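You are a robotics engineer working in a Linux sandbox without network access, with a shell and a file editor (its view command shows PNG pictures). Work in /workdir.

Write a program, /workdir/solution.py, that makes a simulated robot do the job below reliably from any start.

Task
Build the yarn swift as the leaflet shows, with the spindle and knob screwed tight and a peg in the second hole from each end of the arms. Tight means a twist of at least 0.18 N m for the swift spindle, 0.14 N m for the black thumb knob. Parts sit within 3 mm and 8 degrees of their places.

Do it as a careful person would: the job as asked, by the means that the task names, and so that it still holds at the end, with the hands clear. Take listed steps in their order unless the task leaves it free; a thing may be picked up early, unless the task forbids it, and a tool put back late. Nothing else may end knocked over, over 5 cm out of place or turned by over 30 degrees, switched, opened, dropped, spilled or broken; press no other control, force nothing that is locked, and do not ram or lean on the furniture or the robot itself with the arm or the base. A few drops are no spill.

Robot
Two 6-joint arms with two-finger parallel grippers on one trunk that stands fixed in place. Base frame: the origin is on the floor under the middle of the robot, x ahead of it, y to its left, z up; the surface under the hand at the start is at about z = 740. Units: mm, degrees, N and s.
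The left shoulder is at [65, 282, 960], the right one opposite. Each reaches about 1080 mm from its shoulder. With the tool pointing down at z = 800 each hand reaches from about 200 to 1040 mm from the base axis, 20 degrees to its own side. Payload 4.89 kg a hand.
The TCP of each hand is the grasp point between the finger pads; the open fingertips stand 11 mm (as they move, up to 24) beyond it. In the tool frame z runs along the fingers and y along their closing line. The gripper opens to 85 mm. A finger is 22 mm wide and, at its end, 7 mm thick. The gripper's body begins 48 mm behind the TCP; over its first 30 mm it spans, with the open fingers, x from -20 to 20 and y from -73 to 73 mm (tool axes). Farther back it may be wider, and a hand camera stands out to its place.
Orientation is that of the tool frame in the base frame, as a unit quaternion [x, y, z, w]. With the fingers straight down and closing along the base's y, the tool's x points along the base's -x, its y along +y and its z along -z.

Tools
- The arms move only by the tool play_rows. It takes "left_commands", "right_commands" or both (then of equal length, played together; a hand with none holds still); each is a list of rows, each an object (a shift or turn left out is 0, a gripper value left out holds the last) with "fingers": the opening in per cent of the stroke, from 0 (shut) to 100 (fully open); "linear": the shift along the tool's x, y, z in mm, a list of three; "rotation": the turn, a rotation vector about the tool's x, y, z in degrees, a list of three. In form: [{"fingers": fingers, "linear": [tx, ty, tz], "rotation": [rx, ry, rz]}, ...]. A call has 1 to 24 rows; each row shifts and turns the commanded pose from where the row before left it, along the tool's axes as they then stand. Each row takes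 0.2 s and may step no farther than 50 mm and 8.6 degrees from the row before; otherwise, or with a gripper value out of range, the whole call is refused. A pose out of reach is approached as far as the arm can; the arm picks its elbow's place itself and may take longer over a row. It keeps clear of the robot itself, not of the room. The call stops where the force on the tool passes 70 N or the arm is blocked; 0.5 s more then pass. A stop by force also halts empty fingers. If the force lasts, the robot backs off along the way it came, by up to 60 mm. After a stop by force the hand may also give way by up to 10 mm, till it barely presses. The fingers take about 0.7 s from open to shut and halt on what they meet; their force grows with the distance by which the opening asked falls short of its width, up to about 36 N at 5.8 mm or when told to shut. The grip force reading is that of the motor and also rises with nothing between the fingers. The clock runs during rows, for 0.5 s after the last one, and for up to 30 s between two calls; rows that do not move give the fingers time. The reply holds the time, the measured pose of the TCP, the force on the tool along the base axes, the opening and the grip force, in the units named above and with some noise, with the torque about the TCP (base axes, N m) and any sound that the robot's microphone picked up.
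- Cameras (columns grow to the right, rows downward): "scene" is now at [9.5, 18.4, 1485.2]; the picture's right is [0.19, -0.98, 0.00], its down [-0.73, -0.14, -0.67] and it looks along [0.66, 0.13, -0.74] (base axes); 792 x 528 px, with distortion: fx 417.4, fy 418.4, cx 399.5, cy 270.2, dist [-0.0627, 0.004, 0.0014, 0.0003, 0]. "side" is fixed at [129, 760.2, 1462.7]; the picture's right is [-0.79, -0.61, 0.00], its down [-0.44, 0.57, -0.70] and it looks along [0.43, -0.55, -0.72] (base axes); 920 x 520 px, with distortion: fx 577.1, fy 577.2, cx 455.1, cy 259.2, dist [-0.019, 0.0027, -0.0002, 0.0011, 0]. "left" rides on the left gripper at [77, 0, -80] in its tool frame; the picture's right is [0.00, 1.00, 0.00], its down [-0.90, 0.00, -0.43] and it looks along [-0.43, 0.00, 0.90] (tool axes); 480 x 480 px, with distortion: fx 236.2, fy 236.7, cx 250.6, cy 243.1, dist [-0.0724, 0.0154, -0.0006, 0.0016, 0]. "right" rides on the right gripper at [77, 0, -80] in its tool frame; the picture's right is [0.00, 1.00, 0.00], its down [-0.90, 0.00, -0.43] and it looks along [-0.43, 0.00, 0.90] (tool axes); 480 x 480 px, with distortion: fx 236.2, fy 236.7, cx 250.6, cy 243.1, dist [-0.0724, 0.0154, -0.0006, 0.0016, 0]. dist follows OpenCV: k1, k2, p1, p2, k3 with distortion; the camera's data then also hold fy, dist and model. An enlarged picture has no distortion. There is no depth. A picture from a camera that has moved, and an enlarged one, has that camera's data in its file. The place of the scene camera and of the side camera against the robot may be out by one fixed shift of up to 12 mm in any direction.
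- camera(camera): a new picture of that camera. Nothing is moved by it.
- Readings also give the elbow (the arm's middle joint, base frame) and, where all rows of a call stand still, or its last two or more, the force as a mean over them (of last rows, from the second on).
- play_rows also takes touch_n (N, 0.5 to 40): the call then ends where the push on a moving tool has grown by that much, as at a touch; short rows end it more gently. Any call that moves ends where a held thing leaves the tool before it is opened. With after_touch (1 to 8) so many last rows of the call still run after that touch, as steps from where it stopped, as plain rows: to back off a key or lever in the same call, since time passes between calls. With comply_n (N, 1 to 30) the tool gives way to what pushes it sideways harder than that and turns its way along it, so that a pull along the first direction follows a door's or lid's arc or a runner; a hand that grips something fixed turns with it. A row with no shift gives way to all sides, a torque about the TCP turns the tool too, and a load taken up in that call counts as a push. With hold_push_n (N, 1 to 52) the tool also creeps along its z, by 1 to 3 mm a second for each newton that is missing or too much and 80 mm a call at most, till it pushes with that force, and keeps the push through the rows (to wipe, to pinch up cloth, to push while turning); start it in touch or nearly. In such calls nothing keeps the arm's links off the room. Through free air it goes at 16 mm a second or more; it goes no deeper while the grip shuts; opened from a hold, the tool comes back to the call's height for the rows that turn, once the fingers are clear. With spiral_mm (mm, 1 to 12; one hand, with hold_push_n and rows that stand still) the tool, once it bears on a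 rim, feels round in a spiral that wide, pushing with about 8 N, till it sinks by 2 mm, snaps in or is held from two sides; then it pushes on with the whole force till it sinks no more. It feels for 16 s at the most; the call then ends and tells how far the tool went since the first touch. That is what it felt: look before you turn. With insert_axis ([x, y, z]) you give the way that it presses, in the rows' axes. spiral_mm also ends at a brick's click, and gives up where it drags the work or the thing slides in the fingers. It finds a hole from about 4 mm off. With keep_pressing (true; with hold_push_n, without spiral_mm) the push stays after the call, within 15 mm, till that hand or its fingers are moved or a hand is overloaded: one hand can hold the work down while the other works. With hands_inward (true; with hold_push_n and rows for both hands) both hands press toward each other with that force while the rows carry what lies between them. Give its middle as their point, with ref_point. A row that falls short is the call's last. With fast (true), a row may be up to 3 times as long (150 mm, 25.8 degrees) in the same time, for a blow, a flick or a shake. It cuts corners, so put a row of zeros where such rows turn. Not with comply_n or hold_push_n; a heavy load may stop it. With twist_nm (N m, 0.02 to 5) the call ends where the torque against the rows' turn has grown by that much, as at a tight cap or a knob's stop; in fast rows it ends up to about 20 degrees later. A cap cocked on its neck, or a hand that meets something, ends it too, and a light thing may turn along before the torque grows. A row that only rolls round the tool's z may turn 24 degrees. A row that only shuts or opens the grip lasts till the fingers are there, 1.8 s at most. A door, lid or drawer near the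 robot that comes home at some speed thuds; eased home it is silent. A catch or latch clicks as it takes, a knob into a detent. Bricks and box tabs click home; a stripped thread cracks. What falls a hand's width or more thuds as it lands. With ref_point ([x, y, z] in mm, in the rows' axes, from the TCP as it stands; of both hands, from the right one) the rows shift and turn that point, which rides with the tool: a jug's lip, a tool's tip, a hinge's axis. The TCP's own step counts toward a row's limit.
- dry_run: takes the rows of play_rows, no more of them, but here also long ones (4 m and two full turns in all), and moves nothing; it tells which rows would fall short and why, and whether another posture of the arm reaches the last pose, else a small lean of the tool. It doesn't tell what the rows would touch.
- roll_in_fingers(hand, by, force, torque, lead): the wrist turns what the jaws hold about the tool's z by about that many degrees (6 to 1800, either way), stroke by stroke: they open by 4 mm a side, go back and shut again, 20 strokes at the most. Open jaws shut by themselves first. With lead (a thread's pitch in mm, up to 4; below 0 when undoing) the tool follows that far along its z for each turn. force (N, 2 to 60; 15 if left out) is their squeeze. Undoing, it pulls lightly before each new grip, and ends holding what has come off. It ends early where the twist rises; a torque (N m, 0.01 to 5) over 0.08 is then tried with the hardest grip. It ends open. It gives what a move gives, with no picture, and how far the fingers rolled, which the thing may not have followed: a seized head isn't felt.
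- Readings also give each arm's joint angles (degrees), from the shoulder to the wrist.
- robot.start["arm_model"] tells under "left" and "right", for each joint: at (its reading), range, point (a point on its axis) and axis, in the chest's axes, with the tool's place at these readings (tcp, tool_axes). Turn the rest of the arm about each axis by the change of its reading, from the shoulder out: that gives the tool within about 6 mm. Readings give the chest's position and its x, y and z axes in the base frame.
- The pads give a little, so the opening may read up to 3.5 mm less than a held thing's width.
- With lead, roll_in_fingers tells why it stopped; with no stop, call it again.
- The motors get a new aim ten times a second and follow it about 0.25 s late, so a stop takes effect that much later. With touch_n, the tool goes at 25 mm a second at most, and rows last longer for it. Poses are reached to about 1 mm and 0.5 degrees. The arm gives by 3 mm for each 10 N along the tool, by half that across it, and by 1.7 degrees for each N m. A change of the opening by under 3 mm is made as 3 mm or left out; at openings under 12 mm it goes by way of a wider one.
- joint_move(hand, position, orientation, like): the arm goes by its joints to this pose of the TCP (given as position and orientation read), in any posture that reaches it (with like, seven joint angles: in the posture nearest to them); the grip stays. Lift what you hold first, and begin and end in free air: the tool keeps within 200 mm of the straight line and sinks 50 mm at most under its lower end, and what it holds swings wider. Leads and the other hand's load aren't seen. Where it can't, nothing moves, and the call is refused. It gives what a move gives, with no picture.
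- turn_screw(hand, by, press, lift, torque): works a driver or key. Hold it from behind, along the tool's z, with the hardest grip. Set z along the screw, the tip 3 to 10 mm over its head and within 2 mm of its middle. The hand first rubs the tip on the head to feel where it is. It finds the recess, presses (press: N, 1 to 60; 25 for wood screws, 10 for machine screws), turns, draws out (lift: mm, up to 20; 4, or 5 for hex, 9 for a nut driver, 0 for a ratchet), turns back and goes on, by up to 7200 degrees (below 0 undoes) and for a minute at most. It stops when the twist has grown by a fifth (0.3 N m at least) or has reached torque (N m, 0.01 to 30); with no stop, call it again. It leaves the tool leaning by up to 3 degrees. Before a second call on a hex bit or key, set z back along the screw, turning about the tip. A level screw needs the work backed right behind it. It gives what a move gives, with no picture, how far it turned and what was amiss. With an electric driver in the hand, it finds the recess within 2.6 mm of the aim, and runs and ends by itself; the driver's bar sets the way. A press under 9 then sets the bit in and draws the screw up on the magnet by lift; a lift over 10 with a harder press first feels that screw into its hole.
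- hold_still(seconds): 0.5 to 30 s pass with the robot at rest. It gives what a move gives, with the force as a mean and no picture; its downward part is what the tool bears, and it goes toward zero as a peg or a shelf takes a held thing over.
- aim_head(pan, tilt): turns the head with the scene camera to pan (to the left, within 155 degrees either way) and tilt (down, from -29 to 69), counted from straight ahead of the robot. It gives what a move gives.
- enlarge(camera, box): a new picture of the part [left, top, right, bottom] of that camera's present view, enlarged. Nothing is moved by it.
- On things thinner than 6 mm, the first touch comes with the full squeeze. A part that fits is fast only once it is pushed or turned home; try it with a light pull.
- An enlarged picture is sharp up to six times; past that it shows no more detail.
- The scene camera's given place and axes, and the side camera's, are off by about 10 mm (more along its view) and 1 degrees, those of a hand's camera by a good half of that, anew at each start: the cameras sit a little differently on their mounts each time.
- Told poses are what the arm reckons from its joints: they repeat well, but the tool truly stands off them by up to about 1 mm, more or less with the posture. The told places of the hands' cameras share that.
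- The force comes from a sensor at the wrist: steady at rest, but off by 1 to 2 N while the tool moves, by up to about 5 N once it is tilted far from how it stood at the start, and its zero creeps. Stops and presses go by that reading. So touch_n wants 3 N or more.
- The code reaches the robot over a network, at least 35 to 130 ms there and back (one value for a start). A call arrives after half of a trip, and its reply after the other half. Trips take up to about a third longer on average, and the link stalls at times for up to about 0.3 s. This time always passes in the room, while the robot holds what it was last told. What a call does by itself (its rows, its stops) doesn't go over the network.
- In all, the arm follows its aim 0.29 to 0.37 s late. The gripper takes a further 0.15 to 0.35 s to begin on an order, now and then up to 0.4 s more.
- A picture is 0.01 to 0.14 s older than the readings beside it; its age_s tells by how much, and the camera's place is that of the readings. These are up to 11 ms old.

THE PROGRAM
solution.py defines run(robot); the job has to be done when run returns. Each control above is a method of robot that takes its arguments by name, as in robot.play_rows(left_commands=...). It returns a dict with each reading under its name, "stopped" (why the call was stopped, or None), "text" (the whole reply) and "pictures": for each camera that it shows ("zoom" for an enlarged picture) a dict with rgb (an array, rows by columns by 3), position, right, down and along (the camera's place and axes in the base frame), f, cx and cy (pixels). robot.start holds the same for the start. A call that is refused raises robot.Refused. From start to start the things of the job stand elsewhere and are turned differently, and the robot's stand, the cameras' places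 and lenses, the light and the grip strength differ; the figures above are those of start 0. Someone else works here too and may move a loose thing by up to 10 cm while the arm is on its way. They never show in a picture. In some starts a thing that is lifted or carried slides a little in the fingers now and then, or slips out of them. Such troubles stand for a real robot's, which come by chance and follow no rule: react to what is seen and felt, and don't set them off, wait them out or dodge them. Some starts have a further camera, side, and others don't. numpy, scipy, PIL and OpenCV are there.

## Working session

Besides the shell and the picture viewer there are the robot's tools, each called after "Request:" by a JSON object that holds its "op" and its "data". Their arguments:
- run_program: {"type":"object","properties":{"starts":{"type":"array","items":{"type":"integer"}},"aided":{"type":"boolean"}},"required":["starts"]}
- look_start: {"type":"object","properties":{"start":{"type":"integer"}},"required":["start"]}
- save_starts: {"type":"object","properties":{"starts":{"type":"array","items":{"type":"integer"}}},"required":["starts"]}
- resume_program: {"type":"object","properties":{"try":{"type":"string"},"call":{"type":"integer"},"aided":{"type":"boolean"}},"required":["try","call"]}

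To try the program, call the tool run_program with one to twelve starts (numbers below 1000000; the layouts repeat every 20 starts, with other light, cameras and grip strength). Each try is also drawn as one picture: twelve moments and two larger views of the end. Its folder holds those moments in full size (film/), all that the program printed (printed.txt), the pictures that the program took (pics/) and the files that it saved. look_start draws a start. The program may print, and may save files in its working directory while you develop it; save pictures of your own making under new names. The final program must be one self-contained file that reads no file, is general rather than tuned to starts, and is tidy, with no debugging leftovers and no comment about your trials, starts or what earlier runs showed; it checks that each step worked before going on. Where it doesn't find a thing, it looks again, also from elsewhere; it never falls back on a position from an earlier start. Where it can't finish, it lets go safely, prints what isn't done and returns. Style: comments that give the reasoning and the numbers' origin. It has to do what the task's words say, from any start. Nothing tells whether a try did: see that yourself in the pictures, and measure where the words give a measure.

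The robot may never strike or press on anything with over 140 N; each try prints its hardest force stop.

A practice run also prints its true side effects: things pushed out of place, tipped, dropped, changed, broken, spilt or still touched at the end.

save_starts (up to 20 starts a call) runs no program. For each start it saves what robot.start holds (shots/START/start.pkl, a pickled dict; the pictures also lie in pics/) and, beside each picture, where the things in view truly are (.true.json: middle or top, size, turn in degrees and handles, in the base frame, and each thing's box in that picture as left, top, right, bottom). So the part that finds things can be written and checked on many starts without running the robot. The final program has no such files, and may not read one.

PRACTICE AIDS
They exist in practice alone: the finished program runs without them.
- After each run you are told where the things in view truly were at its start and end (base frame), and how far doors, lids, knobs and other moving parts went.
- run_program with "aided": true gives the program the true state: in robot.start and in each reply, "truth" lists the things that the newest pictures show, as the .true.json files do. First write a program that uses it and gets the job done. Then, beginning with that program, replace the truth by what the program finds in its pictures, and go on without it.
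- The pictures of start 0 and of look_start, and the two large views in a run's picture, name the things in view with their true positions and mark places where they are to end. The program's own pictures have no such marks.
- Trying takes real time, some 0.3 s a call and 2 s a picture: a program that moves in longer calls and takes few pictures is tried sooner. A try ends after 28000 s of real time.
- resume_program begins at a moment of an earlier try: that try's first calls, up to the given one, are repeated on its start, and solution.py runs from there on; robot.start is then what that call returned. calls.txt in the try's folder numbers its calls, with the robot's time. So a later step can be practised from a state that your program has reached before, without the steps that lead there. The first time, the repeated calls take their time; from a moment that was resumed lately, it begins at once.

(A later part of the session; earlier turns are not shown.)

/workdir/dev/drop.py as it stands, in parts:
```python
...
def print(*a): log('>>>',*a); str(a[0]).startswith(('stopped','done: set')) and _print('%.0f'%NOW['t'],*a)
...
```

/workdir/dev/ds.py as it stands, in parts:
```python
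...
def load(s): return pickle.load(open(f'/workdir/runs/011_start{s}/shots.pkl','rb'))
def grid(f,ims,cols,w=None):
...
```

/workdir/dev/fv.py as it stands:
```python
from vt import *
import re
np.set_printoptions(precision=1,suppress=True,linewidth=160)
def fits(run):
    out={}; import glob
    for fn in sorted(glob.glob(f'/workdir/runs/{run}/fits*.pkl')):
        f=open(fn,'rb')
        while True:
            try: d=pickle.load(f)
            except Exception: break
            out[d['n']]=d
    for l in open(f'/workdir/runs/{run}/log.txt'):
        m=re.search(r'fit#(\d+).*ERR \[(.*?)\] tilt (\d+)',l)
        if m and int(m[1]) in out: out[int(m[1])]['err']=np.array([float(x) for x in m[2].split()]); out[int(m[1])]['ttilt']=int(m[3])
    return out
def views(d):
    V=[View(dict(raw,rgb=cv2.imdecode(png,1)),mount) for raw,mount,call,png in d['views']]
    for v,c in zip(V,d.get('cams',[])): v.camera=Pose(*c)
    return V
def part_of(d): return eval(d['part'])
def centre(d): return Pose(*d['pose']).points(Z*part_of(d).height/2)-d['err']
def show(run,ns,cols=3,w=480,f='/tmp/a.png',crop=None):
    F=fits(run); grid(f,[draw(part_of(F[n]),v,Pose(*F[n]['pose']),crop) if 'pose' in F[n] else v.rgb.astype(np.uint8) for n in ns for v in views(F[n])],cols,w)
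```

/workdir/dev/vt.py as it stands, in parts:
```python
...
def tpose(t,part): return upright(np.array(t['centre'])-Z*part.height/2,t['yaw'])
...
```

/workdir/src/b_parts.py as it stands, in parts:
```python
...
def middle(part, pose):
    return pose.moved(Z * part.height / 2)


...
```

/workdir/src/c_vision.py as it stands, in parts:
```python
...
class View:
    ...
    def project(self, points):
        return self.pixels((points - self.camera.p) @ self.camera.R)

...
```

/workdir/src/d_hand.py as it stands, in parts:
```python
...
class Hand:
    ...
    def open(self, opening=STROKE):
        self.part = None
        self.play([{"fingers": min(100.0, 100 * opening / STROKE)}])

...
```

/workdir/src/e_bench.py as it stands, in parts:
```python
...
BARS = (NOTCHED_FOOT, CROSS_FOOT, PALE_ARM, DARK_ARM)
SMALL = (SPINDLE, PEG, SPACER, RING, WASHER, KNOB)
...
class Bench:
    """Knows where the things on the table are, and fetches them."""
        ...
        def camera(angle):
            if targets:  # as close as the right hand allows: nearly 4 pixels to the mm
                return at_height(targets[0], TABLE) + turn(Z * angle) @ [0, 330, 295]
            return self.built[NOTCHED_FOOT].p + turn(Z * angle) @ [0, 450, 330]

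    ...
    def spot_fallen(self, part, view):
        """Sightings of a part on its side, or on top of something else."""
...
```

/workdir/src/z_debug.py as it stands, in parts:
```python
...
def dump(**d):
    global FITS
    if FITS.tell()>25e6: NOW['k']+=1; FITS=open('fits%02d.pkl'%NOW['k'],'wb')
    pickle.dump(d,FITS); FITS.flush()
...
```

```bash
cd /workdir && cut -c1-260 runs/042_start18/log.txt
```

```text
 632.4 c12 stop False
 641.0 c17 PITCH -25 False
 651.9 c26 loose -10
 673.3 c57 steps 0,-11@-8 1,-6@-5 9,12@-3 9,-5@-1 16,20@2 12,14@3 8,5@3 12,18@3 12,14@3 5,4@3 2,7@3 1,-2@4 -5,2@3 -1,0@3
 680.4 c64 loose -9
 734.8 c94 twist 0.15:S10(-17)@0 0.25:S7(-13)@2 0.30:S14(-10)@7 0.35:-24(15)@7 0.40:-23(6)@8 0.50:-24(14)@8
 761.9 c115 loose 7
 781.4 c130 fast 7,6@8 0,-6@8 5,7@8
 803.9 c141 PITCH 30 False
 822.1 c155 loose -11
 843.7 c186 steps 1,8@-8 4,-4@-5 7,3@-3 0,16@-2 -1,19@-2 -2,16@-2 11,13@0 12,22@1 16,22@3 14,22@4 17,30@6 19,27@7 12,27@7 12,22@8
 857.1 c198 loose -10
 909.7 c228 twist 0.15:S18(-12)@0 0.25:S3(-18)@3 0.30:-23(12)@4 0.35:-24(14)@4 0.40:-23(12)@5 0.50:-23(12)@5
 922.4 c240 loose -10
 942.4 c255 fast 23,44@8 20,42@8 21,26@8
 953.6 c261 PITCH 45 False
 971.1 c275 loose -10
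 993.7 c306 steps -3,-5@-7 5,-3@-5 9,2@-3 -2,-3@-2 -2,-5@-2 6,5@-1 1,8@0 0,14@1 12,9@3 13,18@4 7,25@6 14,30@7 14,26@8 0,17@8
1007.8 c318 loose -10
1061.5 c348 twist 0.15:S19(-29)@1 0.25:-24(5)@4 0.30:S3(-7)@4 0.35:-24(7)@5 0.40:-24(7)@5 0.50:-24(4)@7
1074.8 c360 loose -10
1094.5 c375 fast 11,9@7 15,37@8 21,34@8
1107.3 c383 PITCH 58 False
1139.3 c406 loose 2
1163.4 c437 steps 16,20@2 17,18@2 16,20@2 10,19@3 3,20@3 -10,6@2 -2,11@3 -9,17@3 6,26@3 9,28@5 10,30@5 2,32@6 0,43@6 -3,37@6
1189.6 c458 loose 0
1247.1 c488 twist 0.15:-23(7)@4 0.25:-23(7)@4 0.30:-23(6)@4 0.35:-23(1)@5 0.40:-23(7)@5 0.50:-23(4)@5
1272.5 c509 loose 0
1292.7 c524 fast 0,19@6 -3,32@6 5,36@6
1296.1 c526 real 1147.1893153190613 cpu 4.054451322
```

```bash
cd /workdir
awk '$1>=674 && $1<=757' runs/040_start13/log.txt | grep -v -E "spot (spindle|peg|nylon|brass|thumb)" | cut -c1-190 | head -60
```

```text
 674.7 c416   fit#67 check spacer q 0.24 [599.2 -28.4 780. ] tilt 0.0 yaw 0.0 d [-5.1  5.3  0. ] | ERR [-78.8 179.6  34. ] tilt 90
 674.7 c416 >>> the spacer is not in its place
 677.3 c419     spot spacer 754 ['0.36@677,-210']
 677.3 c419   survey#68 right [ 640.6 -116.2 1070.6]
 677.3 c419     spot spacer lying ['0.46@679,-210', '0.30@675,-208']
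 677.3 c419     spot spacer 776 ['0.37@675,-207']
 677.3 c419     spot spacer 806 ['0.30@662,-198']
 677.3 c419     spot spacer 836 ['0.31@649,-189']
 683.9 c423   fit#69 measure_loose spacer q 0.25 [ 682.6 -211.9  741.2] tilt 6.8 yaw -32.9 d [ 4.  -1.6 -3.8] | ERR [ 5.4 -2.8 -4.9] tilt 90
 683.9 c423   fit#70 measure_loose spacer q 0.57 [ 688.  -212.5  756.7] tilt 89.1 yaw 156.0 d [-0.6  2.5  0.6] | ERR [-0.1 -0.  -0.2] tilt 90
 683.9 c423   fit#71 measure_loose spacer q 0.22 [ 687.2 -210.9  756.6] tilt 98.2 yaw 172.5 d [-1.8 -4.3  0.6] | ERR [-1.6 -1.5 -1.9] tilt 90
 683.9 c423   fit#72 measure_loose spacer q 0.28 [ 683.3 -191.7  749.4] tilt 83.6 yaw -115.9 d [-0.1  8.7 -6.6] | ERR [ 0.5  6.5 -6.4] tilt 90
 683.9 c423   fit#73 measure_loose spacer q 0.13 [ 679.  -211.1  756.4] tilt 100.0 yaw -89.5 d [  4.  -11.3   0.4] | ERR [  1.1 -14.   -2.5] tilt 90
 683.9 c423   fit#74 measure_loose spacer q 0.55 [ 668.4 -203.8  757. ] tilt 91.0 yaw -24.1 d [-0.3  1.7  1. ] | ERR [ 0.4 -0.3 -0.2] tilt 90
 683.9 c423   fit#75 measure_loose spacer q 0.20 [ 669.4 -205.2  758.5] tilt 119.9 yaw -8.1 d [1.1 8.7 2.5] | ERR [ 0.8  1.5 -4. ] tilt 90
 683.9 c423   fit#76 measure_loose spacer q 0.26 [ 674.  -211.   751.8] tilt 96.3 yaw 65.7 d [ 0.1  9.1 -4.3] | ERR [ 0.4  7.  -6.4] tilt 90
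 683.9 c423   fit#77 measure_loose spacer q 0.10 [ 681.9 -231.1  744.1] tilt 80.9 yaw 89.0 d [ -0.3 -10.5 -11.9] | ERR [  4.1 -12.2 -11.1] tilt 90
 683.9 c423   grasp right spacer [ 688.  -212.5  756.7] tilt 89.1 yaw 156.0 tool yaw -24 pitch 0 open 50 room 8.0
 683.9 c423   grasp left spacer [ 688.  -212.5  756.7] tilt 89.1 yaw 156.0 tool yaw -24 pitch 0 open 50 room 8.0
 691.6 c426     spot spacer 754 ['0.36@680,-208', '0.15@729,-436']
 691.6 c426   survey#78 right [ 573.7 -363.9 1069. ]
 691.6 c426   clear place [ 574. -362.  746.]
 697.5 c429   fit#79 pick spacer q 0.75 [ 688.  -212.2  756.7] tilt 89.1 yaw 155.9 d [0.  0.3 0. ] | ERR [-0.   0.3 -0.2] tilt 90
 704.7 c434   shut w 33.5 [ 678.7 -208.   773.2]
 715.4 c438        r {'touch_n': 4} STOP p [ 573.2 -361.3  779.1] yaw 89.8 F [0.1 0.  0.8] Tz 0.01 w 33.5
 722.7 c443     spot spacer 754 ['0.28@572,-359', '0.17@730,-437']
 722.7 c443   survey#80 right [ 574.  -360.9 1070.7]
 722.7 c443     spot spacer lying ['0.32@773,-270']
 722.7 c443     spot spacer 776 []
 722.7 c443     spot spacer 806 []
 722.7 c443     spot spacer 836 []
 730.3 c447   fit#81 measure_loose spacer q 0.17 [ 786.1 -269.3  748.9] tilt 19.4 yaw 88.0 d [13.4  0.7 -1.6] | ERR [210.5  91.3  -3.7] tilt 90
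 730.3 c447   fit#82 measure_loose spacer q 0.20 [ 778.6 -278.8  769.6] tilt 103.4 yaw 85.4 d [4.9 2.2 8. ] | ERR [207.4  92.9   4. ] tilt 90
 730.3 c447   fit#83 measure_loose spacer q 0.07 [ 773.7 -271.5  763.1] tilt 92.1 yaw 146.7 d [-7.4  5.5  1.6] | ERR [192.5  95.5  -0.3] tilt 90
 730.3 c447   fit#84 measure_loose spacer q 0.10 [ 789.1 -268.   764.9] tilt 91.2 yaw -151.5 d [5.4 1.  3.4] | ERR [207.4  87.8   1.7] tilt 90
 730.3 c447   fit#85 measure_loose spacer q 0.16 [ 780.9 -257.8  763.6] tilt 51.4 yaw -107.2 d [1.1 3.7 2. ] | ERR [206.3  94.9   7.4] tilt 90
 730.3 c447   fit#86 measure_loose spacer q 0.20 [ 780.4 -257.9  764.1] tilt 76.9 yaw -94.3 d [8.7 1.2 2.6] | ERR [207.6  92.4   3.6] tilt 90
 730.3 c447   fit#87 measure_loose spacer q 0.08 [ 755.5 -259.9  762.9] tilt 88.5 yaw -34.0 d [-8.8  3.   1.4] | ERR [192.6  95.    0.2] tilt 90
 730.3 c447   fit#88 measure_loose spacer q 0.10 [ 771.9 -282.   771.7] tilt 88.8 yaw 28.6 d [ 10.1 -11.   10.1] | ERR [209.5  84.3   8.9] tilt 90
 730.3 c447   fit#89 measure_loose spacer q 0.16 [ 777.5 -271.7  772.6] tilt 132.2 yaw 70.2 d [11.8  6.7 11.1] | ERR [208.2  96.9   2.2] tilt 90
 738.2 c451   fit#90 measure_loose spacer q 0.29 [ 574.3 -362.5  745.9] tilt 10.5 yaw 0.5 d [ 1.9 -3.3  2.8] | ERR [ 0.5 -0.6 -6.3] tilt 90
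 738.2 c451   fit#91 measure_loose spacer q 0.27 [ 573.9 -366.   747.8] tilt 14.3 yaw 0.4 d [ 0.2 -6.2  4.6] | ERR [ 0.3 -2.8 -4.5] tilt 90
 738.2 c451   fit#92 measure_loose spacer q 0.27 [ 573.9 -366.   747.8] tilt 14.2 yaw 0.4 d [ 0.2 -6.2  4.6] | ERR [ 0.3 -2.8 -4.5] tilt 90
 738.2 c451   fit#93 measure_loose spacer q 0.32 [ 574.2 -366.   746.3] tilt 18.0 yaw 0.4 d [ 0.5 -6.3  3.1] | ERR [ 0.6 -2.  -6.2] tilt 90
 738.2 c451   fit#94 measure_loose spacer q 0.44 [ 577.2 -365.4  753.2] tilt 98.5 yaw 179.7 d [-5.6 -2.3 -1. ] | ERR [ -5.7  -4.3 -11.4] tilt 90
 738.2 c451   fit#95 measure_loose spacer q 0.44 [ 577.4 -358.7  751.5] tilt 98.6 yaw 179.9 d [-5.  -4.1 -2.6] | ERR [ -5.4   2.3 -13.1] tilt 90
 738.2 c451   fit#96 measure_loose spacer q 0.42 [ 572.1 -351.2  761.8] tilt 86.1 yaw -90.8 d [-4.1 -2.3  7.7] | ERR [-0.  -1.2 -0.4] tilt 90
 738.2 c451   fit#97 measure_loose spacer q 0.48 [ 572.5 -350.9  759.8] tilt 88.8 yaw -90.4 d [ 4.7 -1.6  5.6] | ERR [ 0.5 -0.9 -3. ] tilt 90
 738.2 c451   fit#98 measure_loose spacer q 0.35 [ 555.6 -365.2  749.6] tilt 82.3 yaw -1.9 d [-6.6 -9.7 -4.5] | ERR [ -5.5  -4.5 -11.9] tilt 90
 738.2 c451   fit#99 measure_loose spacer q 0.36 [ 554.6 -355.4  756.6] tilt 81.4 yaw 1.8 d [-7.9  8.5  2.5] | ERR [-6.5  5.9 -4.7] tilt 90
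 738.2 c451   fit#100 measure_loose spacer q 0.53 [ 571.9 -372.4  762.8] tilt 93.5 yaw 89.2 d [ 3.3 -2.8  8.7] | ERR [ 0.1 -0.4 -0.8] tilt 90
 738.2 c451   fit#101 measure_loose spacer q 0.44 [ 571.9 -372.   763. ] tilt 87.5 yaw 90.5 d [-5.2 -2.8  8.8] | ERR [-0.2 -0.   0.4] tilt 90
 738.2 c451   no grasp right spacer [ 572.2 -350.4  761.5] tilt 86.5 yaw -90.8
 738.2 c451   no grasp left spacer [ 572.2 -350.4  761.5] tilt 86.5 yaw -90.8
 738.2 c451   grasp left cross foot [604.4 -33.7 740. ] tilt 0.0 yaw 38.4 tool yaw 38 pitch 0 open 52 room 3.0
 738.2 c451   grasp right cross foot [604.4 -33.7 740. ] tilt 0.0 yaw 38.4 tool yaw 38 pitch 0 open 52 room 3.0
 738.2 c451 >>> the spacer lies so that it cannot be taken; starting this step again
 749.8 c456     spot spacer 754 ['0.28@572,-359', '0.18@729,-436']
 749.8 c456   survey#102 right [ 572.7 -361.  1070.3]
 749.8 c456     spot spacer lying []
```

```bash
cd /workdir && awk '$1>=383 && $1<=563' runs/040_start16/log.txt | grep -v -E "spot (spacer|peg|nylon|brass|thumb)|survey" | cut -c1-175 | head -70
```

```text
 383.1 c233   fit#41 check spindle q 0.25 [576.4  84.9 748. ] tilt 0.0 yaw 0.0 d [ 5.1 27.   0. ] | ERR [ 17.4 235.9  45. ] tilt 98
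 383.1 c233 >>> the spindle is not in its place
 386.3 c236     spot spindle 801 ['0.19@577,-149', '0.15@807,129']
 386.3 c236     spot spindle lying ['0.27@821,171', '0.26@820,222', '0.26@820,162', '0.22@821,182', '0.21@820,132']
 394.0 c240   fit#43 measure_loose spindle q 0.26 [823.4 122.5 749.1] tilt 89.6 yaw 90.3 d [-0.1  5.7 -5.8] | ERR [264.2 327.5  -7.5] tilt 98
 394.0 c240   fit#44 measure_loose spindle q 0.25 [819.8 227.8 753.7] tilt 90.1 yaw -89.8 d [ 1.9  3.2 -1.2] | ERR [261.  324.8  -3.3] tilt 98
 394.0 c240   fit#45 measure_loose spindle q 0.28 [826.4 114.2 745.2] tilt 90.2 yaw 89.7 d [ 2.8 -2.5 -9.7] | ERR [267.7 319.2 -12. ] tilt 98
 394.0 c240   fit#46 measure_loose spindle q 0.27 [825.9 222.7 745.7] tilt 90.6 yaw -89.4 d [ 8.  -1.9 -9.2] | ERR [267.5 319.7 -11.8] tilt 98
 399.2 c244   fit#47 measure_loose spindle q 0.35 [825.8 279.2 744.9] tilt 86.7 yaw -92.8 d [-1.3  3.3 -9. ] | ERR [264.2 376.3  -9. ] tilt 98
 399.2 c244   fit#48 measure_loose spindle q 0.33 [823.8 170.9 748.5] tilt 93.5 yaw 87.8 d [10.5  2.2 -5.4] | ERR [266.9 375.8 -11.8] tilt 98
 399.2 c244   fit#49 measure_loose spindle q 0.36 [823.1 276.1 749.2] tilt 86.4 yaw -92.8 d [-4.   0.3 -4.7] | ERR [261.4 373.3  -4.4] tilt 98
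 399.2 c244   fit#50 measure_loose spindle q 0.33 [823.1 163.3 749.5] tilt 92.1 yaw 88.0 d [ 9.8 -5.4 -4.4] | ERR [266.  368.2  -9.5] tilt 98
 399.2 c244   grasp right spindle [823.1 276.1 749.2] tilt 86.4 yaw -92.8 tool yaw -93 pitch 45 open 24 room 8.0
 399.2 c244   grasp left spindle [823.1 276.1 749.2] tilt 86.4 yaw -92.8 tool yaw 87 pitch 0 open 24 room 8.0
 406.2 c247     spot spindle 801 []
 406.2 c247   clear place [ 530. -258.  746.]
 416.8 c251   fit#52 pick spindle q 0.22 [822.3 278.5 749.2] tilt 86.4 yaw -90.8 d [-0.8  2.4  0. ] | ERR [262.5 375.6  -4.4] tilt 98
 416.8 c251 >>> the spindle is no longer where it was seen; starting this step again
 427.6 c256     spot spindle 801 ['0.18@815,51']
 427.6 c256     spot spindle lying ['0.26@832,38', '0.24@829,189', '0.23@832,69', '0.23@829,159', '0.22@830,109']
 435.0 c260   fit#54 measure_loose spindle q 0.22 [834.9  97.6 747.2] tilt 91.3 yaw -88.0 d [ 2.9  5.8 -7.3] | ERR [277.8 194.7 -11. ] tilt 98
 435.0 c260   fit#55 measure_loose spindle q 0.20 [834.  -11.3 750.8] tilt 88.6 yaw 91.6 d [ 1.8  4.8 -3.8] | ERR [273.4 193.6  -4.9] tilt 98
 435.0 c260   fit#56 measure_loose spindle q 0.22 [834.9  97.6 747.2] tilt 91.3 yaw -88.0 d [ 2.9  5.8 -7.3] | ERR [277.8 194.7 -11. ] tilt 98
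 435.0 c260   fit#57 measure_loose spindle q 0.26 [836.9 -11.  747.1] tilt 91.7 yaw 89.9 d [ 4.7  5.1 -7.5] | ERR [278.  193.9 -11.5] tilt 98
 439.9 c264   fit#58 measure_loose spindle q 0.31 [830.4 238.  749.3] tilt 87.5 yaw -91.0 d [-4.  -4.7 -4.7] | ERR [270.5 335.1  -5.3] tilt 98
 439.9 c264   fit#59 measure_loose spindle q 0.31 [832.7 137.6 748.7] tilt 92.1 yaw 89.0 d [ 8.8  2.3 -5.3] | ERR [274.6 342.5 -10.2] tilt 98
 439.9 c264   fit#60 measure_loose spindle q 0.32 [831.  248.1 748.3] tilt 86.5 yaw -91.8 d [-3.4  5.3 -5.7] | ERR [270.3 345.2  -5.4] tilt 98
 439.9 c264   fit#61 measure_loose spindle q 0.31 [832.7 137.5 748.7] tilt 92.1 yaw 89.0 d [ 8.8  2.3 -5.3] | ERR [274.6 342.5 -10.3] tilt 98
 445.3 c268   fit#62 measure_loose spindle q 0.27 [835.5 122.4 744. ] tilt 80.6 yaw -93.4 d [-2.9 -0.2 -9.3] | ERR [273.4 220.2  -4.2] tilt 98
 445.3 c268   fit#63 measure_loose spindle q 0.23 [833.6  14.3 751.4] tilt 94.6 yaw 89.4 d [ 8.4 -1.2 -1.9] | ERR [275.2 219.1 -10. ] tilt 98
 445.3 c268   fit#64 measure_loose spindle q 0.25 [835.3 120.4 744.7] tilt 84.5 yaw -92.2 d [-3.1 -2.2 -8.6] | ERR [274.3 217.7  -7.1] tilt 98
 445.3 c268   fit#65 measure_loose spindle q 0.25 [836.7  11.8 745.7] tilt 90.8 yaw 91.3 d [11.5 -3.6 -7.6] | ERR [276.4 216.8 -12. ] tilt 98
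 450.9 c271     spot spindle 801 []
 450.9 c271     spot spindle lying ['0.15@822,364']
 456.6 c275   fit#67 measure_loose spindle q 0.14 [821.3 300.  755.4] tilt 94.5 yaw 86.2 d [  6.  -10.   -0.8] | ERR [265.8 504.8  -5.8] tilt 98
 456.6 c275   fit#68 measure_loose spindle q 0.11 [823.9 428.4 751.3] tilt 87.4 yaw -91.6 d [-4.  11.  -4.8] | ERR [263.3 525.4  -3.2] tilt 98
 456.6 c275   fit#69 measure_loose spindle q 0.18 [808.  309.1 766.5] tilt 100.8 yaw 77.3 d [-7.4 -1.  10.4] | ERR [260.6 511.8  -0.7] tilt 98
 456.6 c275   fit#70 measure_loose spindle q 0.12 [823.9 428.2 751. ] tilt 87.2 yaw -91.6 d [-4.  10.8 -5.1] | ERR [263.4 525.3  -3.4] tilt 98
 462.5 c278     spot spindle 801 ['0.16@818,133', '0.16@858,-2', '0.15@840,30']
 462.5 c278     spot spindle lying ['0.24@829,219', '0.22@829,163', '0.21@831,130', '0.21@829,161', '0.20@830,207']
 470.2 c282   fit#72 measure_loose spindle q 0.36 [831.  276.7 747.5] tilt 89.0 yaw -89.5 d [-1.9  4.3 -6.1] | ERR [272.5 373.7  -8.6] tilt 98
 470.2 c282   fit#73 measure_loose spindle q 0.32 [832.1 162.1 748.7] tilt 90.2 yaw 90.6 d [ 6.1 -2.5 -4.8] | ERR [272.6 367.1  -8.5] tilt 98
 470.2 c282   fit#74 measure_loose spindle q 0.34 [830.5 271.5 748.2] tilt 89.6 yaw -89.0 d [-2.4 -0.9 -5.3] | ERR [272.5 368.5  -8.4] tilt 98
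 470.2 c282   fit#75 measure_loose spindle q 0.34 [832.  162.1 748.8] tilt 90.2 yaw 90.6 d [ 6.1 -2.5 -4.7] | ERR [272.5 367.1  -8.4] tilt 98
 470.2 c282   grasp right spindle [831.  276.7 747.5] tilt 89.0 yaw -89.5 tool yaw -89 pitch 45 open 24 room 8.0
 470.2 c282   grasp left spindle [831.  276.7 747.5] tilt 89.0 yaw -89.5 tool yaw -89 pitch 0 open 24 room 8.0
 477.0 c285     spot spindle 801 []
 477.0 c285   clear place [ 530. -258.  746.]
 484.6 c288   fit#77 pick spindle q 0.20 [836.3 277.7 747.5] tilt 89.0 yaw -89.8 d [5.2 1.  0. ] | ERR [277.4 374.7  -8.6] tilt 98
 484.6 c288 >>> the spindle is no longer where it was seen; starting this step again
 494.5 c293     spot spindle 801 ['0.19@577,-149']
 494.5 c293     spot spindle lying ['0.35@842,232', '0.32@841,216', '0.28@841,204', '0.26@844,179', '0.23@844,146']
 501.6 c297   fit#79 measure_loose spindle q 0.34 [845.2 277.9 746.9] tilt 88.0 yaw -88.4 d [ 1.2 -8.1 -7.9] | ERR [287.7 374.9  -8.2] tilt 98
 501.6 c297   fit#80 measure_loose spindle q 0.32 [849.4 178.3 748.3] tilt 89.6 yaw 93.0 d [ 9.7  0.3 -6.6] | ERR [287.5 383.2  -8.4] tilt 98
 501.6 c297   fit#81 measure_loose spindle q 0.34 [845.2 277.8 746.9] tilt 88.0 yaw -88.3 d [ 1.2 -8.1 -7.9] | ERR [287.8 374.9  -8.2] tilt 98
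 501.6 c297   fit#82 measure_loose spindle q 0.32 [849.4 178.3 748.3] tilt 89.6 yaw 93.1 d [ 9.7  0.3 -6.6] | ERR [287.4 383.2  -8.4] tilt 98
 501.6 c297   grasp right spindle [845.2 277.8 746.9] tilt 88.0 yaw -88.3 tool yaw -108 pitch 45 open 26 room 8.0
 501.6 c297   grasp left spindle [845.2 277.8 746.9] tilt 88.0 yaw -88.3 tool yaw -88 pitch 0 open 24 room 8.0
 508.4 c300     spot spindle 801 []
 508.4 c300   clear place [ 530. -258.  746.]
 517.5 c303   fit#84 pick spindle q 0.26 [845.8 277.4 746.9] tilt 88.0 yaw -86.9 d [ 0.6 -0.4  0. ] | ERR [289.7 374.5  -8.2] tilt 98
 517.5 c303 >>> the spindle is no longer where it was seen; starting this step again
 528.0 c308     spot spindle 801 ['0.20@578,-148']
 528.0 c308     spot spindle lying ['0.32@841,214', '0.28@843,206', '0.27@842,184', '0.26@841,241', '0.23@845,146']
 535.1 c312   fit#86 measure_loose spindle q 0.32 [845.3 265.6 747.7] tilt 88.4 yaw -87.9 d [ 3.5 -2.7 -8.1] | ERR [288.3 362.7  -7.9] tilt 98
 535.1 c312   fit#87 measure_loose spindle q 0.32 [851.  154.8 747.9] tilt 88.6 yaw 93.8 d [10.  -5.5 -7.9] | ERR [288.4 359.7  -7.8] tilt 98
 535.1 c312   fit#88 measure_loose spindle q 0.33 [845.2 265.6 747.8] tilt 88.6 yaw -87.8 d [ 3.4 -2.8 -8. ] | ERR [288.3 362.6  -7.8] tilt 98
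 535.1 c312   fit#89 measure_loose spindle q 0.32 [851.  154.9 747.9] tilt 88.5 yaw 93.9 d [ 9.9 -5.5 -7.9] | ERR [288.3 359.7  -7.7] tilt 98
 540.5 c316   fit#90 measure_loose spindle q 0.30 [846.  239.1 748.7] tilt 91.5 yaw -85.3 d [ 4.5  1.3 -7.5] | ERR [291.4 336.3  -9.7] tilt 98
 540.5 c316   fit#91 measure_loose spindle q 0.28 [852.2 139.9 747.5] tilt 88.8 yaw 94.7 d [ 9.3 10.  -8.7] | ERR [288.7 344.7  -8.4] tilt 98
```

```bash
cd /workdir/dev && cat vt.py; cat > mkset.py <<'E'
from fv import *
import glob,os
S=[]; M=[]
KEY={'spindle':'SPINDLE','peg':'PEG','spacer':'SPACER','ring':'RING','washer':'WASHER','knob':'KNOB'}
for run in sorted(os.path.basename(r) for r in glob.glob('/workdir/runs/0*') if glob.glob(r+'/fits*.pkl')):
    try: F=fits(run)
    except Exception as e: print(run,e); continue
    seen=set()
    for n in sorted(F):
        d=F[n]
        if d.get('who')=='survey' and d.get('truth'):
            v=views(d)[0]
            for t in d['truth']:
                k=[K for k,K in KEY.items() if k in t['name'].split()]
                if not k or t['tilt']<45 or t['centre'][2]<735: continue
                u,w=v.project(np.array(t['centre'],float))
                key=(k[0],tuple(np.round(np.array(t['centre'])/6)),tuple(np.round(v.camera.p/25)))
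                if 25<u<455 and 25<w<275 and key not in seen:
                    seen.add(key); S.append(dict(run=run,n=n,part=k[0],t=t,views=d['views'],truth=d['truth']))
pickle.dump(S,open('/workdir/dev/fallen.pkl','wb'))
from collections import Counter
print(Counter((s['run'],s['part']) for s in S))
E
python3 mkset.py
```

```text
import sys,time,pickle,os
from ds import *
exec(''.join(open('/workdir/src/'+f).read() for f in ('a_head.py','b_parts.py','c_vision.py','d_hand.py')))
KEY={'notched':NOTCHED_FOOT,'cross':CROSS_FOOT,'pale':PALE_ARM,'dark':DARK_ARM,'spacer':SPACER,'ring':RING,'washer':WASHER,'knob':KNOB,'spindle':SPINDLE,'peg':PEG}
def truth(T,k): return [t for t in T if k+' ' in t['name']+' ']
def tpose(t,part): return upright(np.array(t['centre'])-Z*part.height/2,t['yaw'])
def draw(part,view,pose,crop=None):
    im=view.rgb.astype(np.uint8).copy(); s=2; im=cv2.resize(im,None,fx=s,fy=s,interpolation=cv2.INTER_CUBIC)
    o=visible_outline(part,view,pose); ax=pose.R[None]
    if part.round: ax=facing(view,pose.p[None],ax)
    u,v=view.place(o[:,:3],pose.p[None],ax); m,_=edge_match(part,o,view,pose.p[None],pose.R[None],(0.6,))
    for a,b,c in zip(u[0],v[0],m[0]): cv2.circle(im,(int((a+.5)*s*16-8),int((b+.5)*s*16-8)),28,(0,255,0) if c>.5 else (255,0,0),-1,cv2.LINE_AA,4)
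    if crop:
        cu,cv=(u.min()+u.max())/2*s,(v.min()+v.max())/2*s; r=max(np.ptp(u),np.ptp(v))*s*0.65
        im=cv2.getRectSubPix(im,(int(2*r),int(2*r)),(float(cu),float(cv)))
    return im
def mounts(s):
    return pickle.load(open('/tmp/mounts.pkl','rb'))[s]
Counter({('023_start9', 'PEG'): 31, ('017_start3', 'PEG'): 29, ('040_start14', 'SPACER'): 29, ('023_start8', 'PEG'): 16, ('040_start14', 'WASHER'): 16, ('040_start14', 'SPINDLE'): 15, ('039_start13', 'WASHER'): 14, ('023_start0', 'PEG'): 13, ('017_start11', 'PEG'): 12, ('040_start15', 'SPINDLE'): 7, ('040_start16', 'SPINDLE'): 5, ('040_start5', 'PEG'): 5, ('040_start15', 'SPACER'): 4, ('023_start4', 'PEG'): 3, ('040_start13', 'SPINDLE'): 3, ('040_start13', 'SPACER'): 3, ('040_start14', 'PEG'): 3, ('040_start18', 'SPINDLE'): 2})
```

```bash
cd /workdir/dev && cat ds.py | head -30; cat > sh1.py <<'E'
from fv import *
S=pickle.load(open('fallen.pkl','rb'))
ims=[]
for s in S:
    if s['part']=='SPINDLE' or s['part']=='SPACER' and len(ims)<100:
        v=views(s)[0]; u,w=v.project(np.array(s['t']['centre'],float))
        im=cv2.resize(cv2.getRectSubPix(v.rgb.astype(np.uint8),(90,90),(float(u),float(w))),(200,200),interpolation=cv2.INTER_CUBIC)
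        cv2.putText(im,'%s#%d'%(s['run'][-2:],s['n']),(2,12),0,.45,(255,255,0)); ims.append((s['part'],im))
sp=[i for p,i in ims if p=='SPINDLE']; sc=[i for p,i in ims if p=='SPACER']
grid('/tmp/a.png',sp[::2]+sc[:3]+sc[3:32:10]+sc[-2:],6,200)
E
python3 sh1.py
```

```text
import pickle,numpy as np,cv2,glob
np.set_printoptions(precision=2,suppress=True,linewidth=160)
ST=[20,21,22,25,28,30,31,33,36,38]
def load(s): return pickle.load(open(f'/workdir/runs/011_start{s}/shots.pkl','rb'))
def grid(f,ims,cols,w=None):
    if w: ims=[cv2.resize(i,(w,int(i.shape[0]*w/i.shape[1])),interpolation=cv2.INTER_AREA if i.shape[1]>w else cv2.INTER_CUBIC) for i in ims]
    h=max(i.shape[0] for i in ims); w=max(i.shape[1] for i in ims)
    out=np.zeros((h*((len(ims)+cols-1)//cols),w*cols,3),np.uint8)
    for k,i in enumerate(ims):
        if i.ndim==2: i=np.dstack([i]*3)
        out[k//cols*h:k//cols*h+i.shape[0],k%cols*w:k%cols*w+i.shape[1]]=i
    cv2.imwrite(f,out[...,::-1])
```

View /tmp/a.png

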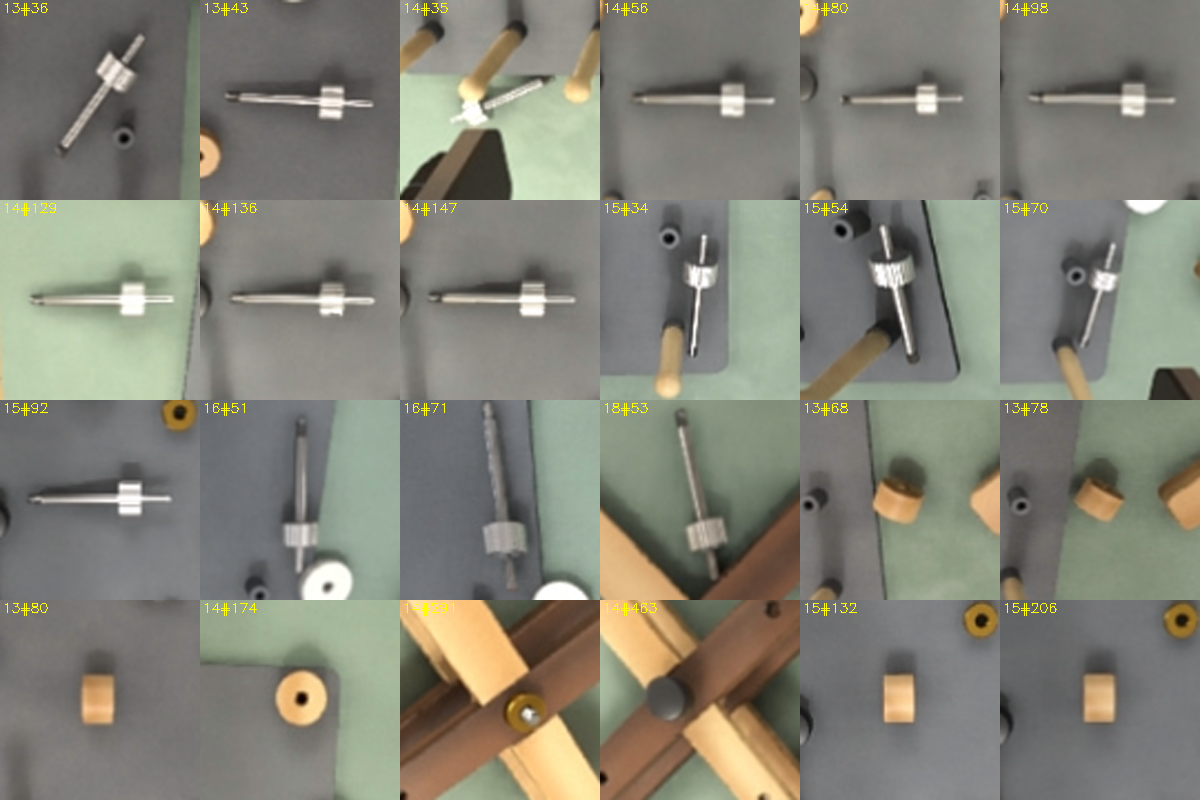

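```bash
cd /workdir/dev && nproc && sed -i "s/'d_hand.py')))/'d_hand.py','e_bench.py')))/" vt.py && cat > ft.py <<'E'
from fv import *
from multiprocessing import Pool
cv2.setNumThreads(1)
S=[s for s in pickle.load(open('fallen.pkl','rb')) if s['t']['tilt']<135 and s['part'] in sys.argv[1:]]
def one(s):
    v=views(s)[0]; part=eval(s['part']); b=Bench.__new__(Bench); b.built={}; b.pegs={}; b.sockets=[]; b.loose={p:[] for p in BARS+SMALL}
    for t in s['truth']:
        for k,p in KEY.items():
            if k in t['name'].split() and t['tilt']<30: b.loose[p].append(tpose(t,p))
    t0=time.process_time(); r=sorted(b.spot_fallen(part,v),key=lambda x:-x[0])
    e=[np.linalg.norm((middle(part,p).p-s['t']['centre'])[:2]) for m,p in r]
    same=[t['centre'] for t in s['truth'] if t['name']==s['t']['name']]
    true=[(m,x) for (m,p),x in zip(r,e) if x<16]; false=[m for m,p in r if min(np.linalg.norm((middle(part,p).p-c)[:2]) for c in same)>45]
    return '%s#%d %s true %s false %s %.0fs'%(s['run'][:3]+s['run'][9:],s['n'],s['part'],'%.2f/%.0f'%true[0] if true else '-',' '.join('%.2f'%m for m in false[:3]),time.process_time()-t0)
with Pool(4) as P: print('\n'.join(P.map(one,S)))
E
python3 ft.py SPINDLE SPACER; cd ..; for s in 13 14 15 18; do grep -E "measure_loose spindle|pick spindle" runs/040_start$s/log.txt | grep "tilt 9[0-9]$" | awk '{k=$2" "$4; if($7>m[k]){m[k]=$7; l[k]=$0}} END{for(k in l) print l[k]}' | sort -n | sed 's/ d \[.*| / /' | cut -c1-150; done
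```

```text
2
04013#36 SPINDLE true 0.39/3 false 0.25 0.24 0.21 2s
04013#41 SPINDLE true 0.39/2 false  1s
04013#43 SPINDLE true 0.33/1 false  1s
04013#68 SPACER true 0.45/2 false  2s
04013#78 SPACER true 0.56/4 false 0.20 1s
04013#80 SPACER true 0.63/1 false  2s
04014#28 SPINDLE true 0.34/5 false 0.30 0.28 0.23 2s
04014#35 SPINDLE true 0.35/5 false 0.28 0.27 0.26 2s
04014#49 SPINDLE true 0.38/5 false 0.28 0.24 0.23 2s
04014#56 SPINDLE true - false  1s
04014#67 SPINDLE true - false 0.31 0.29 0.27 1s
04014#80 SPINDLE true - false 0.18 0.18 0.17 2s
04014#87 SPINDLE true 0.26/5 false  1s
04014#98 SPINDLE true 0.25/1 false  1s
04014#100 SPINDLE true 0.24/1 false  1s
04014#129 SPINDLE true 0.32/1 false 0.17 1s
04014#134 SPINDLE true 0.21/4 false 0.19 1s
04014#136 SPINDLE true 0.16/2 false  1s
04014#142 SPINDLE true 0.17/1 false  1s
04014#147 SPINDLE true - false  1s
04014#149 SPINDLE true 0.34/3 false 0.18 1s
04015#34 SPINDLE true - false 0.24 0.21 0.20 2s
04015#39 SPINDLE true 0.15/3 false  1s
04015#54 SPINDLE true 0.23/2 false  1s
04015#61 SPINDLE true - false 0.30 0.22 0.22 2s
04015#70 SPINDLE true 0.19/1 false  1s
04015#85 SPINDLE true 0.23/1 false  1s
04015#92 SPINDLE true 0.29/2 false  1s
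04015#117 SPACER true 0.62/5 false  2s
04015#130 SPACER true 0.57/1 false 0.16 2s
04015#132 SPACER true 0.27/4 false  1s
04015#206 SPACER true 0.27/4 false  1s
04016#42 SPINDLE true - false 0.27 0.25 0.25 2s
04016#51 SPINDLE true - false  1s
04016#66 SPINDLE true - false  1s
04016#71 SPINDLE true - false 0.24 0.22 0.21 2s
04016#125 SPINDLE true - false 0.23 0.20 0.20 2s
04018#53 SPINDLE true 0.30/2 false  1s
04018#60 SPINDLE true 0.27/3 false 0.17 1s
 331.4 c220   fit#37 measure_loose spindle q 0.41 [ 610.3 -262.3  765.1] tilt 97.8 yaw -35.9 ERR [-0.4 -0.7  0.8] tilt 98
 344.4 c226   fit#42 pick spindle q 0.40 [ 609.6 -261.7  765.1] tilt 97.8 yaw -35.8 ERR [-1.  -0.   0.8] tilt 98
 376.0 c243   fit#44 measure_loose spindle q 0.42 [ 571.8 -259.8  763.6] tilt 97.4 yaw -90.7 ERR [ 0.1 -0.3  0.6] tilt 97
 385.8 c246   fit#48 pick spindle q 0.44 [ 571.7 -259.3  763.6] tilt 97.4 yaw -90.8 ERR [-0.1  0.2  0.6] tilt 97
 290.9 c195   fit#29 measure_loose spindle q 0.43 [ 797.8 -323.7  757.2] tilt 97.2 yaw 112.2 ERR [-0.5  0.9 -0.6] tilt 98
 307.9 c202   fit#34 pick spindle q 0.35 [ 797.5 -323.4  757.1] tilt 97.1 yaw 112.1 ERR [-0.7  1.2 -0.6] tilt 98
 331.1 c216   fit#36 measure_loose spindle q 0.41 [ 798.4 -323.8  756.7] tilt 97.8 yaw 112.3 ERR [ 0.1  0.7 -0.6] tilt 97
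 347.8 c223   fit#41 pick spindle q 0.35 [ 798.2 -322.9  756.7] tilt 97.8 yaw 112.8 ERR [-0.5  1.4 -0.6] tilt 97
 369.1 c235   fit#43 measure_loose spindle q 0.45 [ 798.5 -323.2  756.5] tilt 96.8 yaw 112.9 ERR [-1.3  1.2  0. ] tilt 97
 384.6 c242   fit#48 pick spindle q 0.37 [ 798.3 -323.4  756.5] tilt 96.8 yaw 112.6 ERR [-1.4  1.1  0. ] tilt 97
 407.4 c256   fit#50 measure_loose spindle q 0.44 [ 800.1 -320.1  757. ] tilt 97.1 yaw 113.6 ERR [-0.4  1.   0.3] tilt 97
 423.7 c263   fit#55 pick spindle q 0.45 [ 800.1 -319.7  757. ] tilt 97.1 yaw 113.8 ERR [-0.5  1.3  0.3] tilt 97
 467.2 c287   fit#59 measure_loose spindle q 0.22 [807.6 368.6 738.4] tilt 82.2 yaw -88.9 ERR [281.6 574.2 -11.3] tilt 98
 472.3 c291   fit#62 measure_loose spindle q 0.18 [789.  388.3 755.7] tilt 89.9 yaw -81.5 ERR [269.9 593.9  -1.1] tilt 98
 479.8 c295   fit#66 measure_loose spindle q 0.07 [ 520.3 -224.3  750.3] tilt 0.0 yaw 0.0 ERR [-6.7 34.7 47.3] tilt 98
 492.5 c302   fit#68 measure_loose spindle q 0.23 [833.4 251.2 728.2] tilt 67.5 yaw -101.8 ERR [296.2 461.3  -8.1] tilt 98
 498.0 c306   fit#73 measure_loose spindle q 0.27 [830.1 139.2 751.9] tilt 92.6 yaw 96.1 ERR [297.4 451.8  -7.6] tilt 98
 504.1 c310   fit#77 measure_loose spindle q 0.25 [837.3 100.5 749.5] tilt 93.0 yaw 95.9 ERR [304.7 413.2 -10.3] tilt 98
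 521.5 c317   fit#81 measure_loose spindle q 0.14 [ 522.2 -237.8  743.5] tilt 0.0 yaw 0.0 ERR [-4.8 21.2 40.5] tilt 98
 526.0 c321   fit#82 measure_loose spindle q 0.09 [860.2 -44.3 745.7] tilt 0.0 yaw 0.0 ERR [333.2 214.7  42.7] tilt 98
 529.3 c325   fit#83 measure_loose spindle q 0.24 [843.3  76.7 746.4] tilt 90.3 yaw 97.9 ERR [308.8 389.2 -10.9] tilt 98
 544.6 c332   fit#88 measure_loose spindle q 0.40 [ 514.2 -203.3  741.6] tilt 86.1 yaw -85.0 ERR [ -8.1   2.  -11.7] tilt 98
 555.1 c336   fit#92 pick spindle q 0.37 [ 514.2 -204.3  741.6] tilt 86.1 yaw -84.5 ERR [ -7.6   1.1 -11.7] tilt 98
 579.3 c349   fit#96 measure_loose spindle q 0.40 [ 526.  -204.7  763.7] tilt 96.7 yaw -90.5 ERR [-1.4  0.7  0.3] tilt 98
 593.5 c355   fit#99 pick spindle q 0.42 [ 525.9 -205.2  763.7] tilt 96.7 yaw -89.5 ERR [-0.6  0.2  0.3] tilt 98
 625.8 c372   fit#101 measure_loose spindle q 0.39 [ 525.8 -393.9  757.6] tilt 97.5 yaw -90.0 ERR [-0.2  1.5 -0.5] tilt 98
 634.6 c375   fit#105 pick spindle q 0.44 [ 526.1 -393.4  757.6] tilt 97.5 yaw -88.9 ERR [ 1.1  2.1 -0.5] tilt 98
 715.6 c425   fit#130 measure_loose spindle q 0.39 [ 525.2 -393.7  757.2] tilt 97.4 yaw -88.3 ERR [-0.2  0.8  0.3] tilt 97
 728.7 c431   fit#135 pick spindle q 0.44 [ 525.3 -393.4  757.2] tilt 97.4 yaw -88.6 ERR [-0.4  1.1  0.3] tilt 97
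 761.8 c450   fit#138 measure_loose spindle q 0.43 [ 501.1 -209.9  743.5] tilt 83.6 yaw -85.8 ERR [-9.   1.6 -7.5] tilt 98
 771.8 c454   fit#141 pick spindle q 0.31 [ 500.4 -208.3  743.5] tilt 83.6 yaw -84.2 ERR [-8.2  3.4 -7.5] tilt 98
 789.0 c463   fit#143 measure_loose spindle q 0.44 [ 501.3 -209.9  743.4] tilt 83.7 yaw -85.8 ERR [-8.7  1.6 -7.7] tilt 98
 802.3 c469   fit#148 pick spindle q 0.41 [ 500.7 -210.5  743.4] tilt 83.7 yaw -84.7 ERR [-8.4  1.1 -7.6] tilt 98
 833.9 c487   fit#150 measure_loose spindle q 0.39 [ 522.5 -393.6  757.3] tilt 97.7 yaw -89.9 ERR [-0.4  0.9 -0.9] tilt 98
 842.6 c490   fit#154 pick spindle q 0.42 [ 523.4 -392.7  757.3] tilt 97.7 yaw -89.2 ERR [ 1.1  1.8 -0.9] tilt 98
 314.7 c203   fit#37 measure_loose spindle q 0.34 [857.5 113.1 749.2] tilt 92.0 yaw 89.3 ERR [127.2 271.   -9.8] tilt 98
 332.5 c210   fit#40 pick spindle q 0.18 [863.4 115.  749.2] tilt 92.0 yaw 90.6 ERR [131.9 273.   -9.8] tilt 98
 350.9 c219   fit#42 measure_loose spindle q 0.29 [881.6 104.2 742.2] tilt 90.2 yaw -86.4 ERR [153.9 154.3 -15. ] tilt 98
 356.4 c223   fit#47 measure_loose spindle q 0.29 [874.5  86.8 754.8] tilt 98.9 yaw 87.4 ERR [145.9 244.1 -10.6] tilt 98
 361.9 c227   fit#50 measure_loose spindle q 0.32 [874.6 173.3 746.7] tilt 91.4 yaw -85.5 ERR [147.8 223.4 -11.6] tilt 98
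 373.9 c234   fit#55 measure_loose spindle q 0.47 [678.3 -98.9 763.1] tilt 97.5 yaw -6.2 ERR [ 0.5 -0.7 -0.9] tilt 98
 388.2 c241   fit#60 pick spindle q 0.52 [678.6 -98.8 763.1] tilt 97.5 yaw -6.3 ERR [ 0.8 -0.7 -0.9] tilt 98
 415.5 c258   fit#62 measure_loose spindle q 0.30 [879.5 103.6 745.7] tilt 90.7 yaw -86.1 ERR [176.2 150.8 -11.9] tilt 98
 420.7 c262   fit#66 measure_loose spindle q 0.34 [872.  237.1 745.7] tilt 86.4 yaw -89.4 ERR [165.6 284.2  -7.9] tilt 98
 435.2 c268   fit#71 pick spindle q 0.24 [873.1 237.5 745.7] tilt 86.4 yaw -88.7 ERR [167.3 284.6  -7.9] tilt 98
 452.6 c277   fit#75 measure_loose spindle q 0.29 [880.3 104.2 744.9] tilt 91.7 yaw -85.4 ERR [177.6 151.4 -13.7] tilt 98
 457.8 c281   fit#78 measure_loose spindle q 0.32 [874.7  85.9 754.5] tilt 96.3 yaw 88.6 ERR [169.  240.6  -8.5] tilt 98
 463.2 c285   fit#82 measure_loose spindle q 0.28 [876.  142.4 747.7] tilt 94.1 yaw -83.6 ERR [175.  189.9 -13.2] tilt 98
 475.6 c292   fit#86 measure_loose spindle q 0.46 [653.4 -96.8 762.5] tilt 97.5 yaw -5.4 ERR [-0.3 -0.9 -1.6] tilt 98
 488.8 c299   fit#91 pick spindle q 0.47 [653.9 -96.5 762.5] tilt 97.5 yaw -5.5 ERR [ 0.2 -0.6 -1.6] tilt 98
 527.3 c320   fit#93 measure_loose spindle q 0.42 [ 573.6 -129.8  762. ] tilt 96.9 yaw -89.5 ERR [ 0.1 -0.4 -0.5] tilt 97
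 537.4 c324   fit#97 pick spindle q 0.44 [ 572.7 -128.7  762.2] tilt 97.9 yaw -88.2 ERR [ 0.4  0.8 -1.2] tilt 97
 389.4 c246   fit#54 measure_loose spindle q 0.53 [557.4 116.5 758.9] tilt 98.0 yaw -166.0 ERR [-0.5 -0.5  0.3] tilt 98
 403.6 c252   fit#59 pick spindle q 0.56 [557.8 116.3 758.8] tilt 98.0 yaw -166.1 ERR [-0.1 -0.5  0.3] tilt 98
 438.4 c270   fit#61 measure_loose spindle q 0.39 [ 540.3 -343.5  758.1] tilt 98.0 yaw -88.0 ERR [ 0.2 -0.9 -0.4] tilt 98
 447.7 c273   fit#65 pick spindle q 0.43 [ 540.4 -343.5  758.1] tilt 98.0 yaw -87.2 ERR [ 1.  -0.9 -0.4] tilt 98
```

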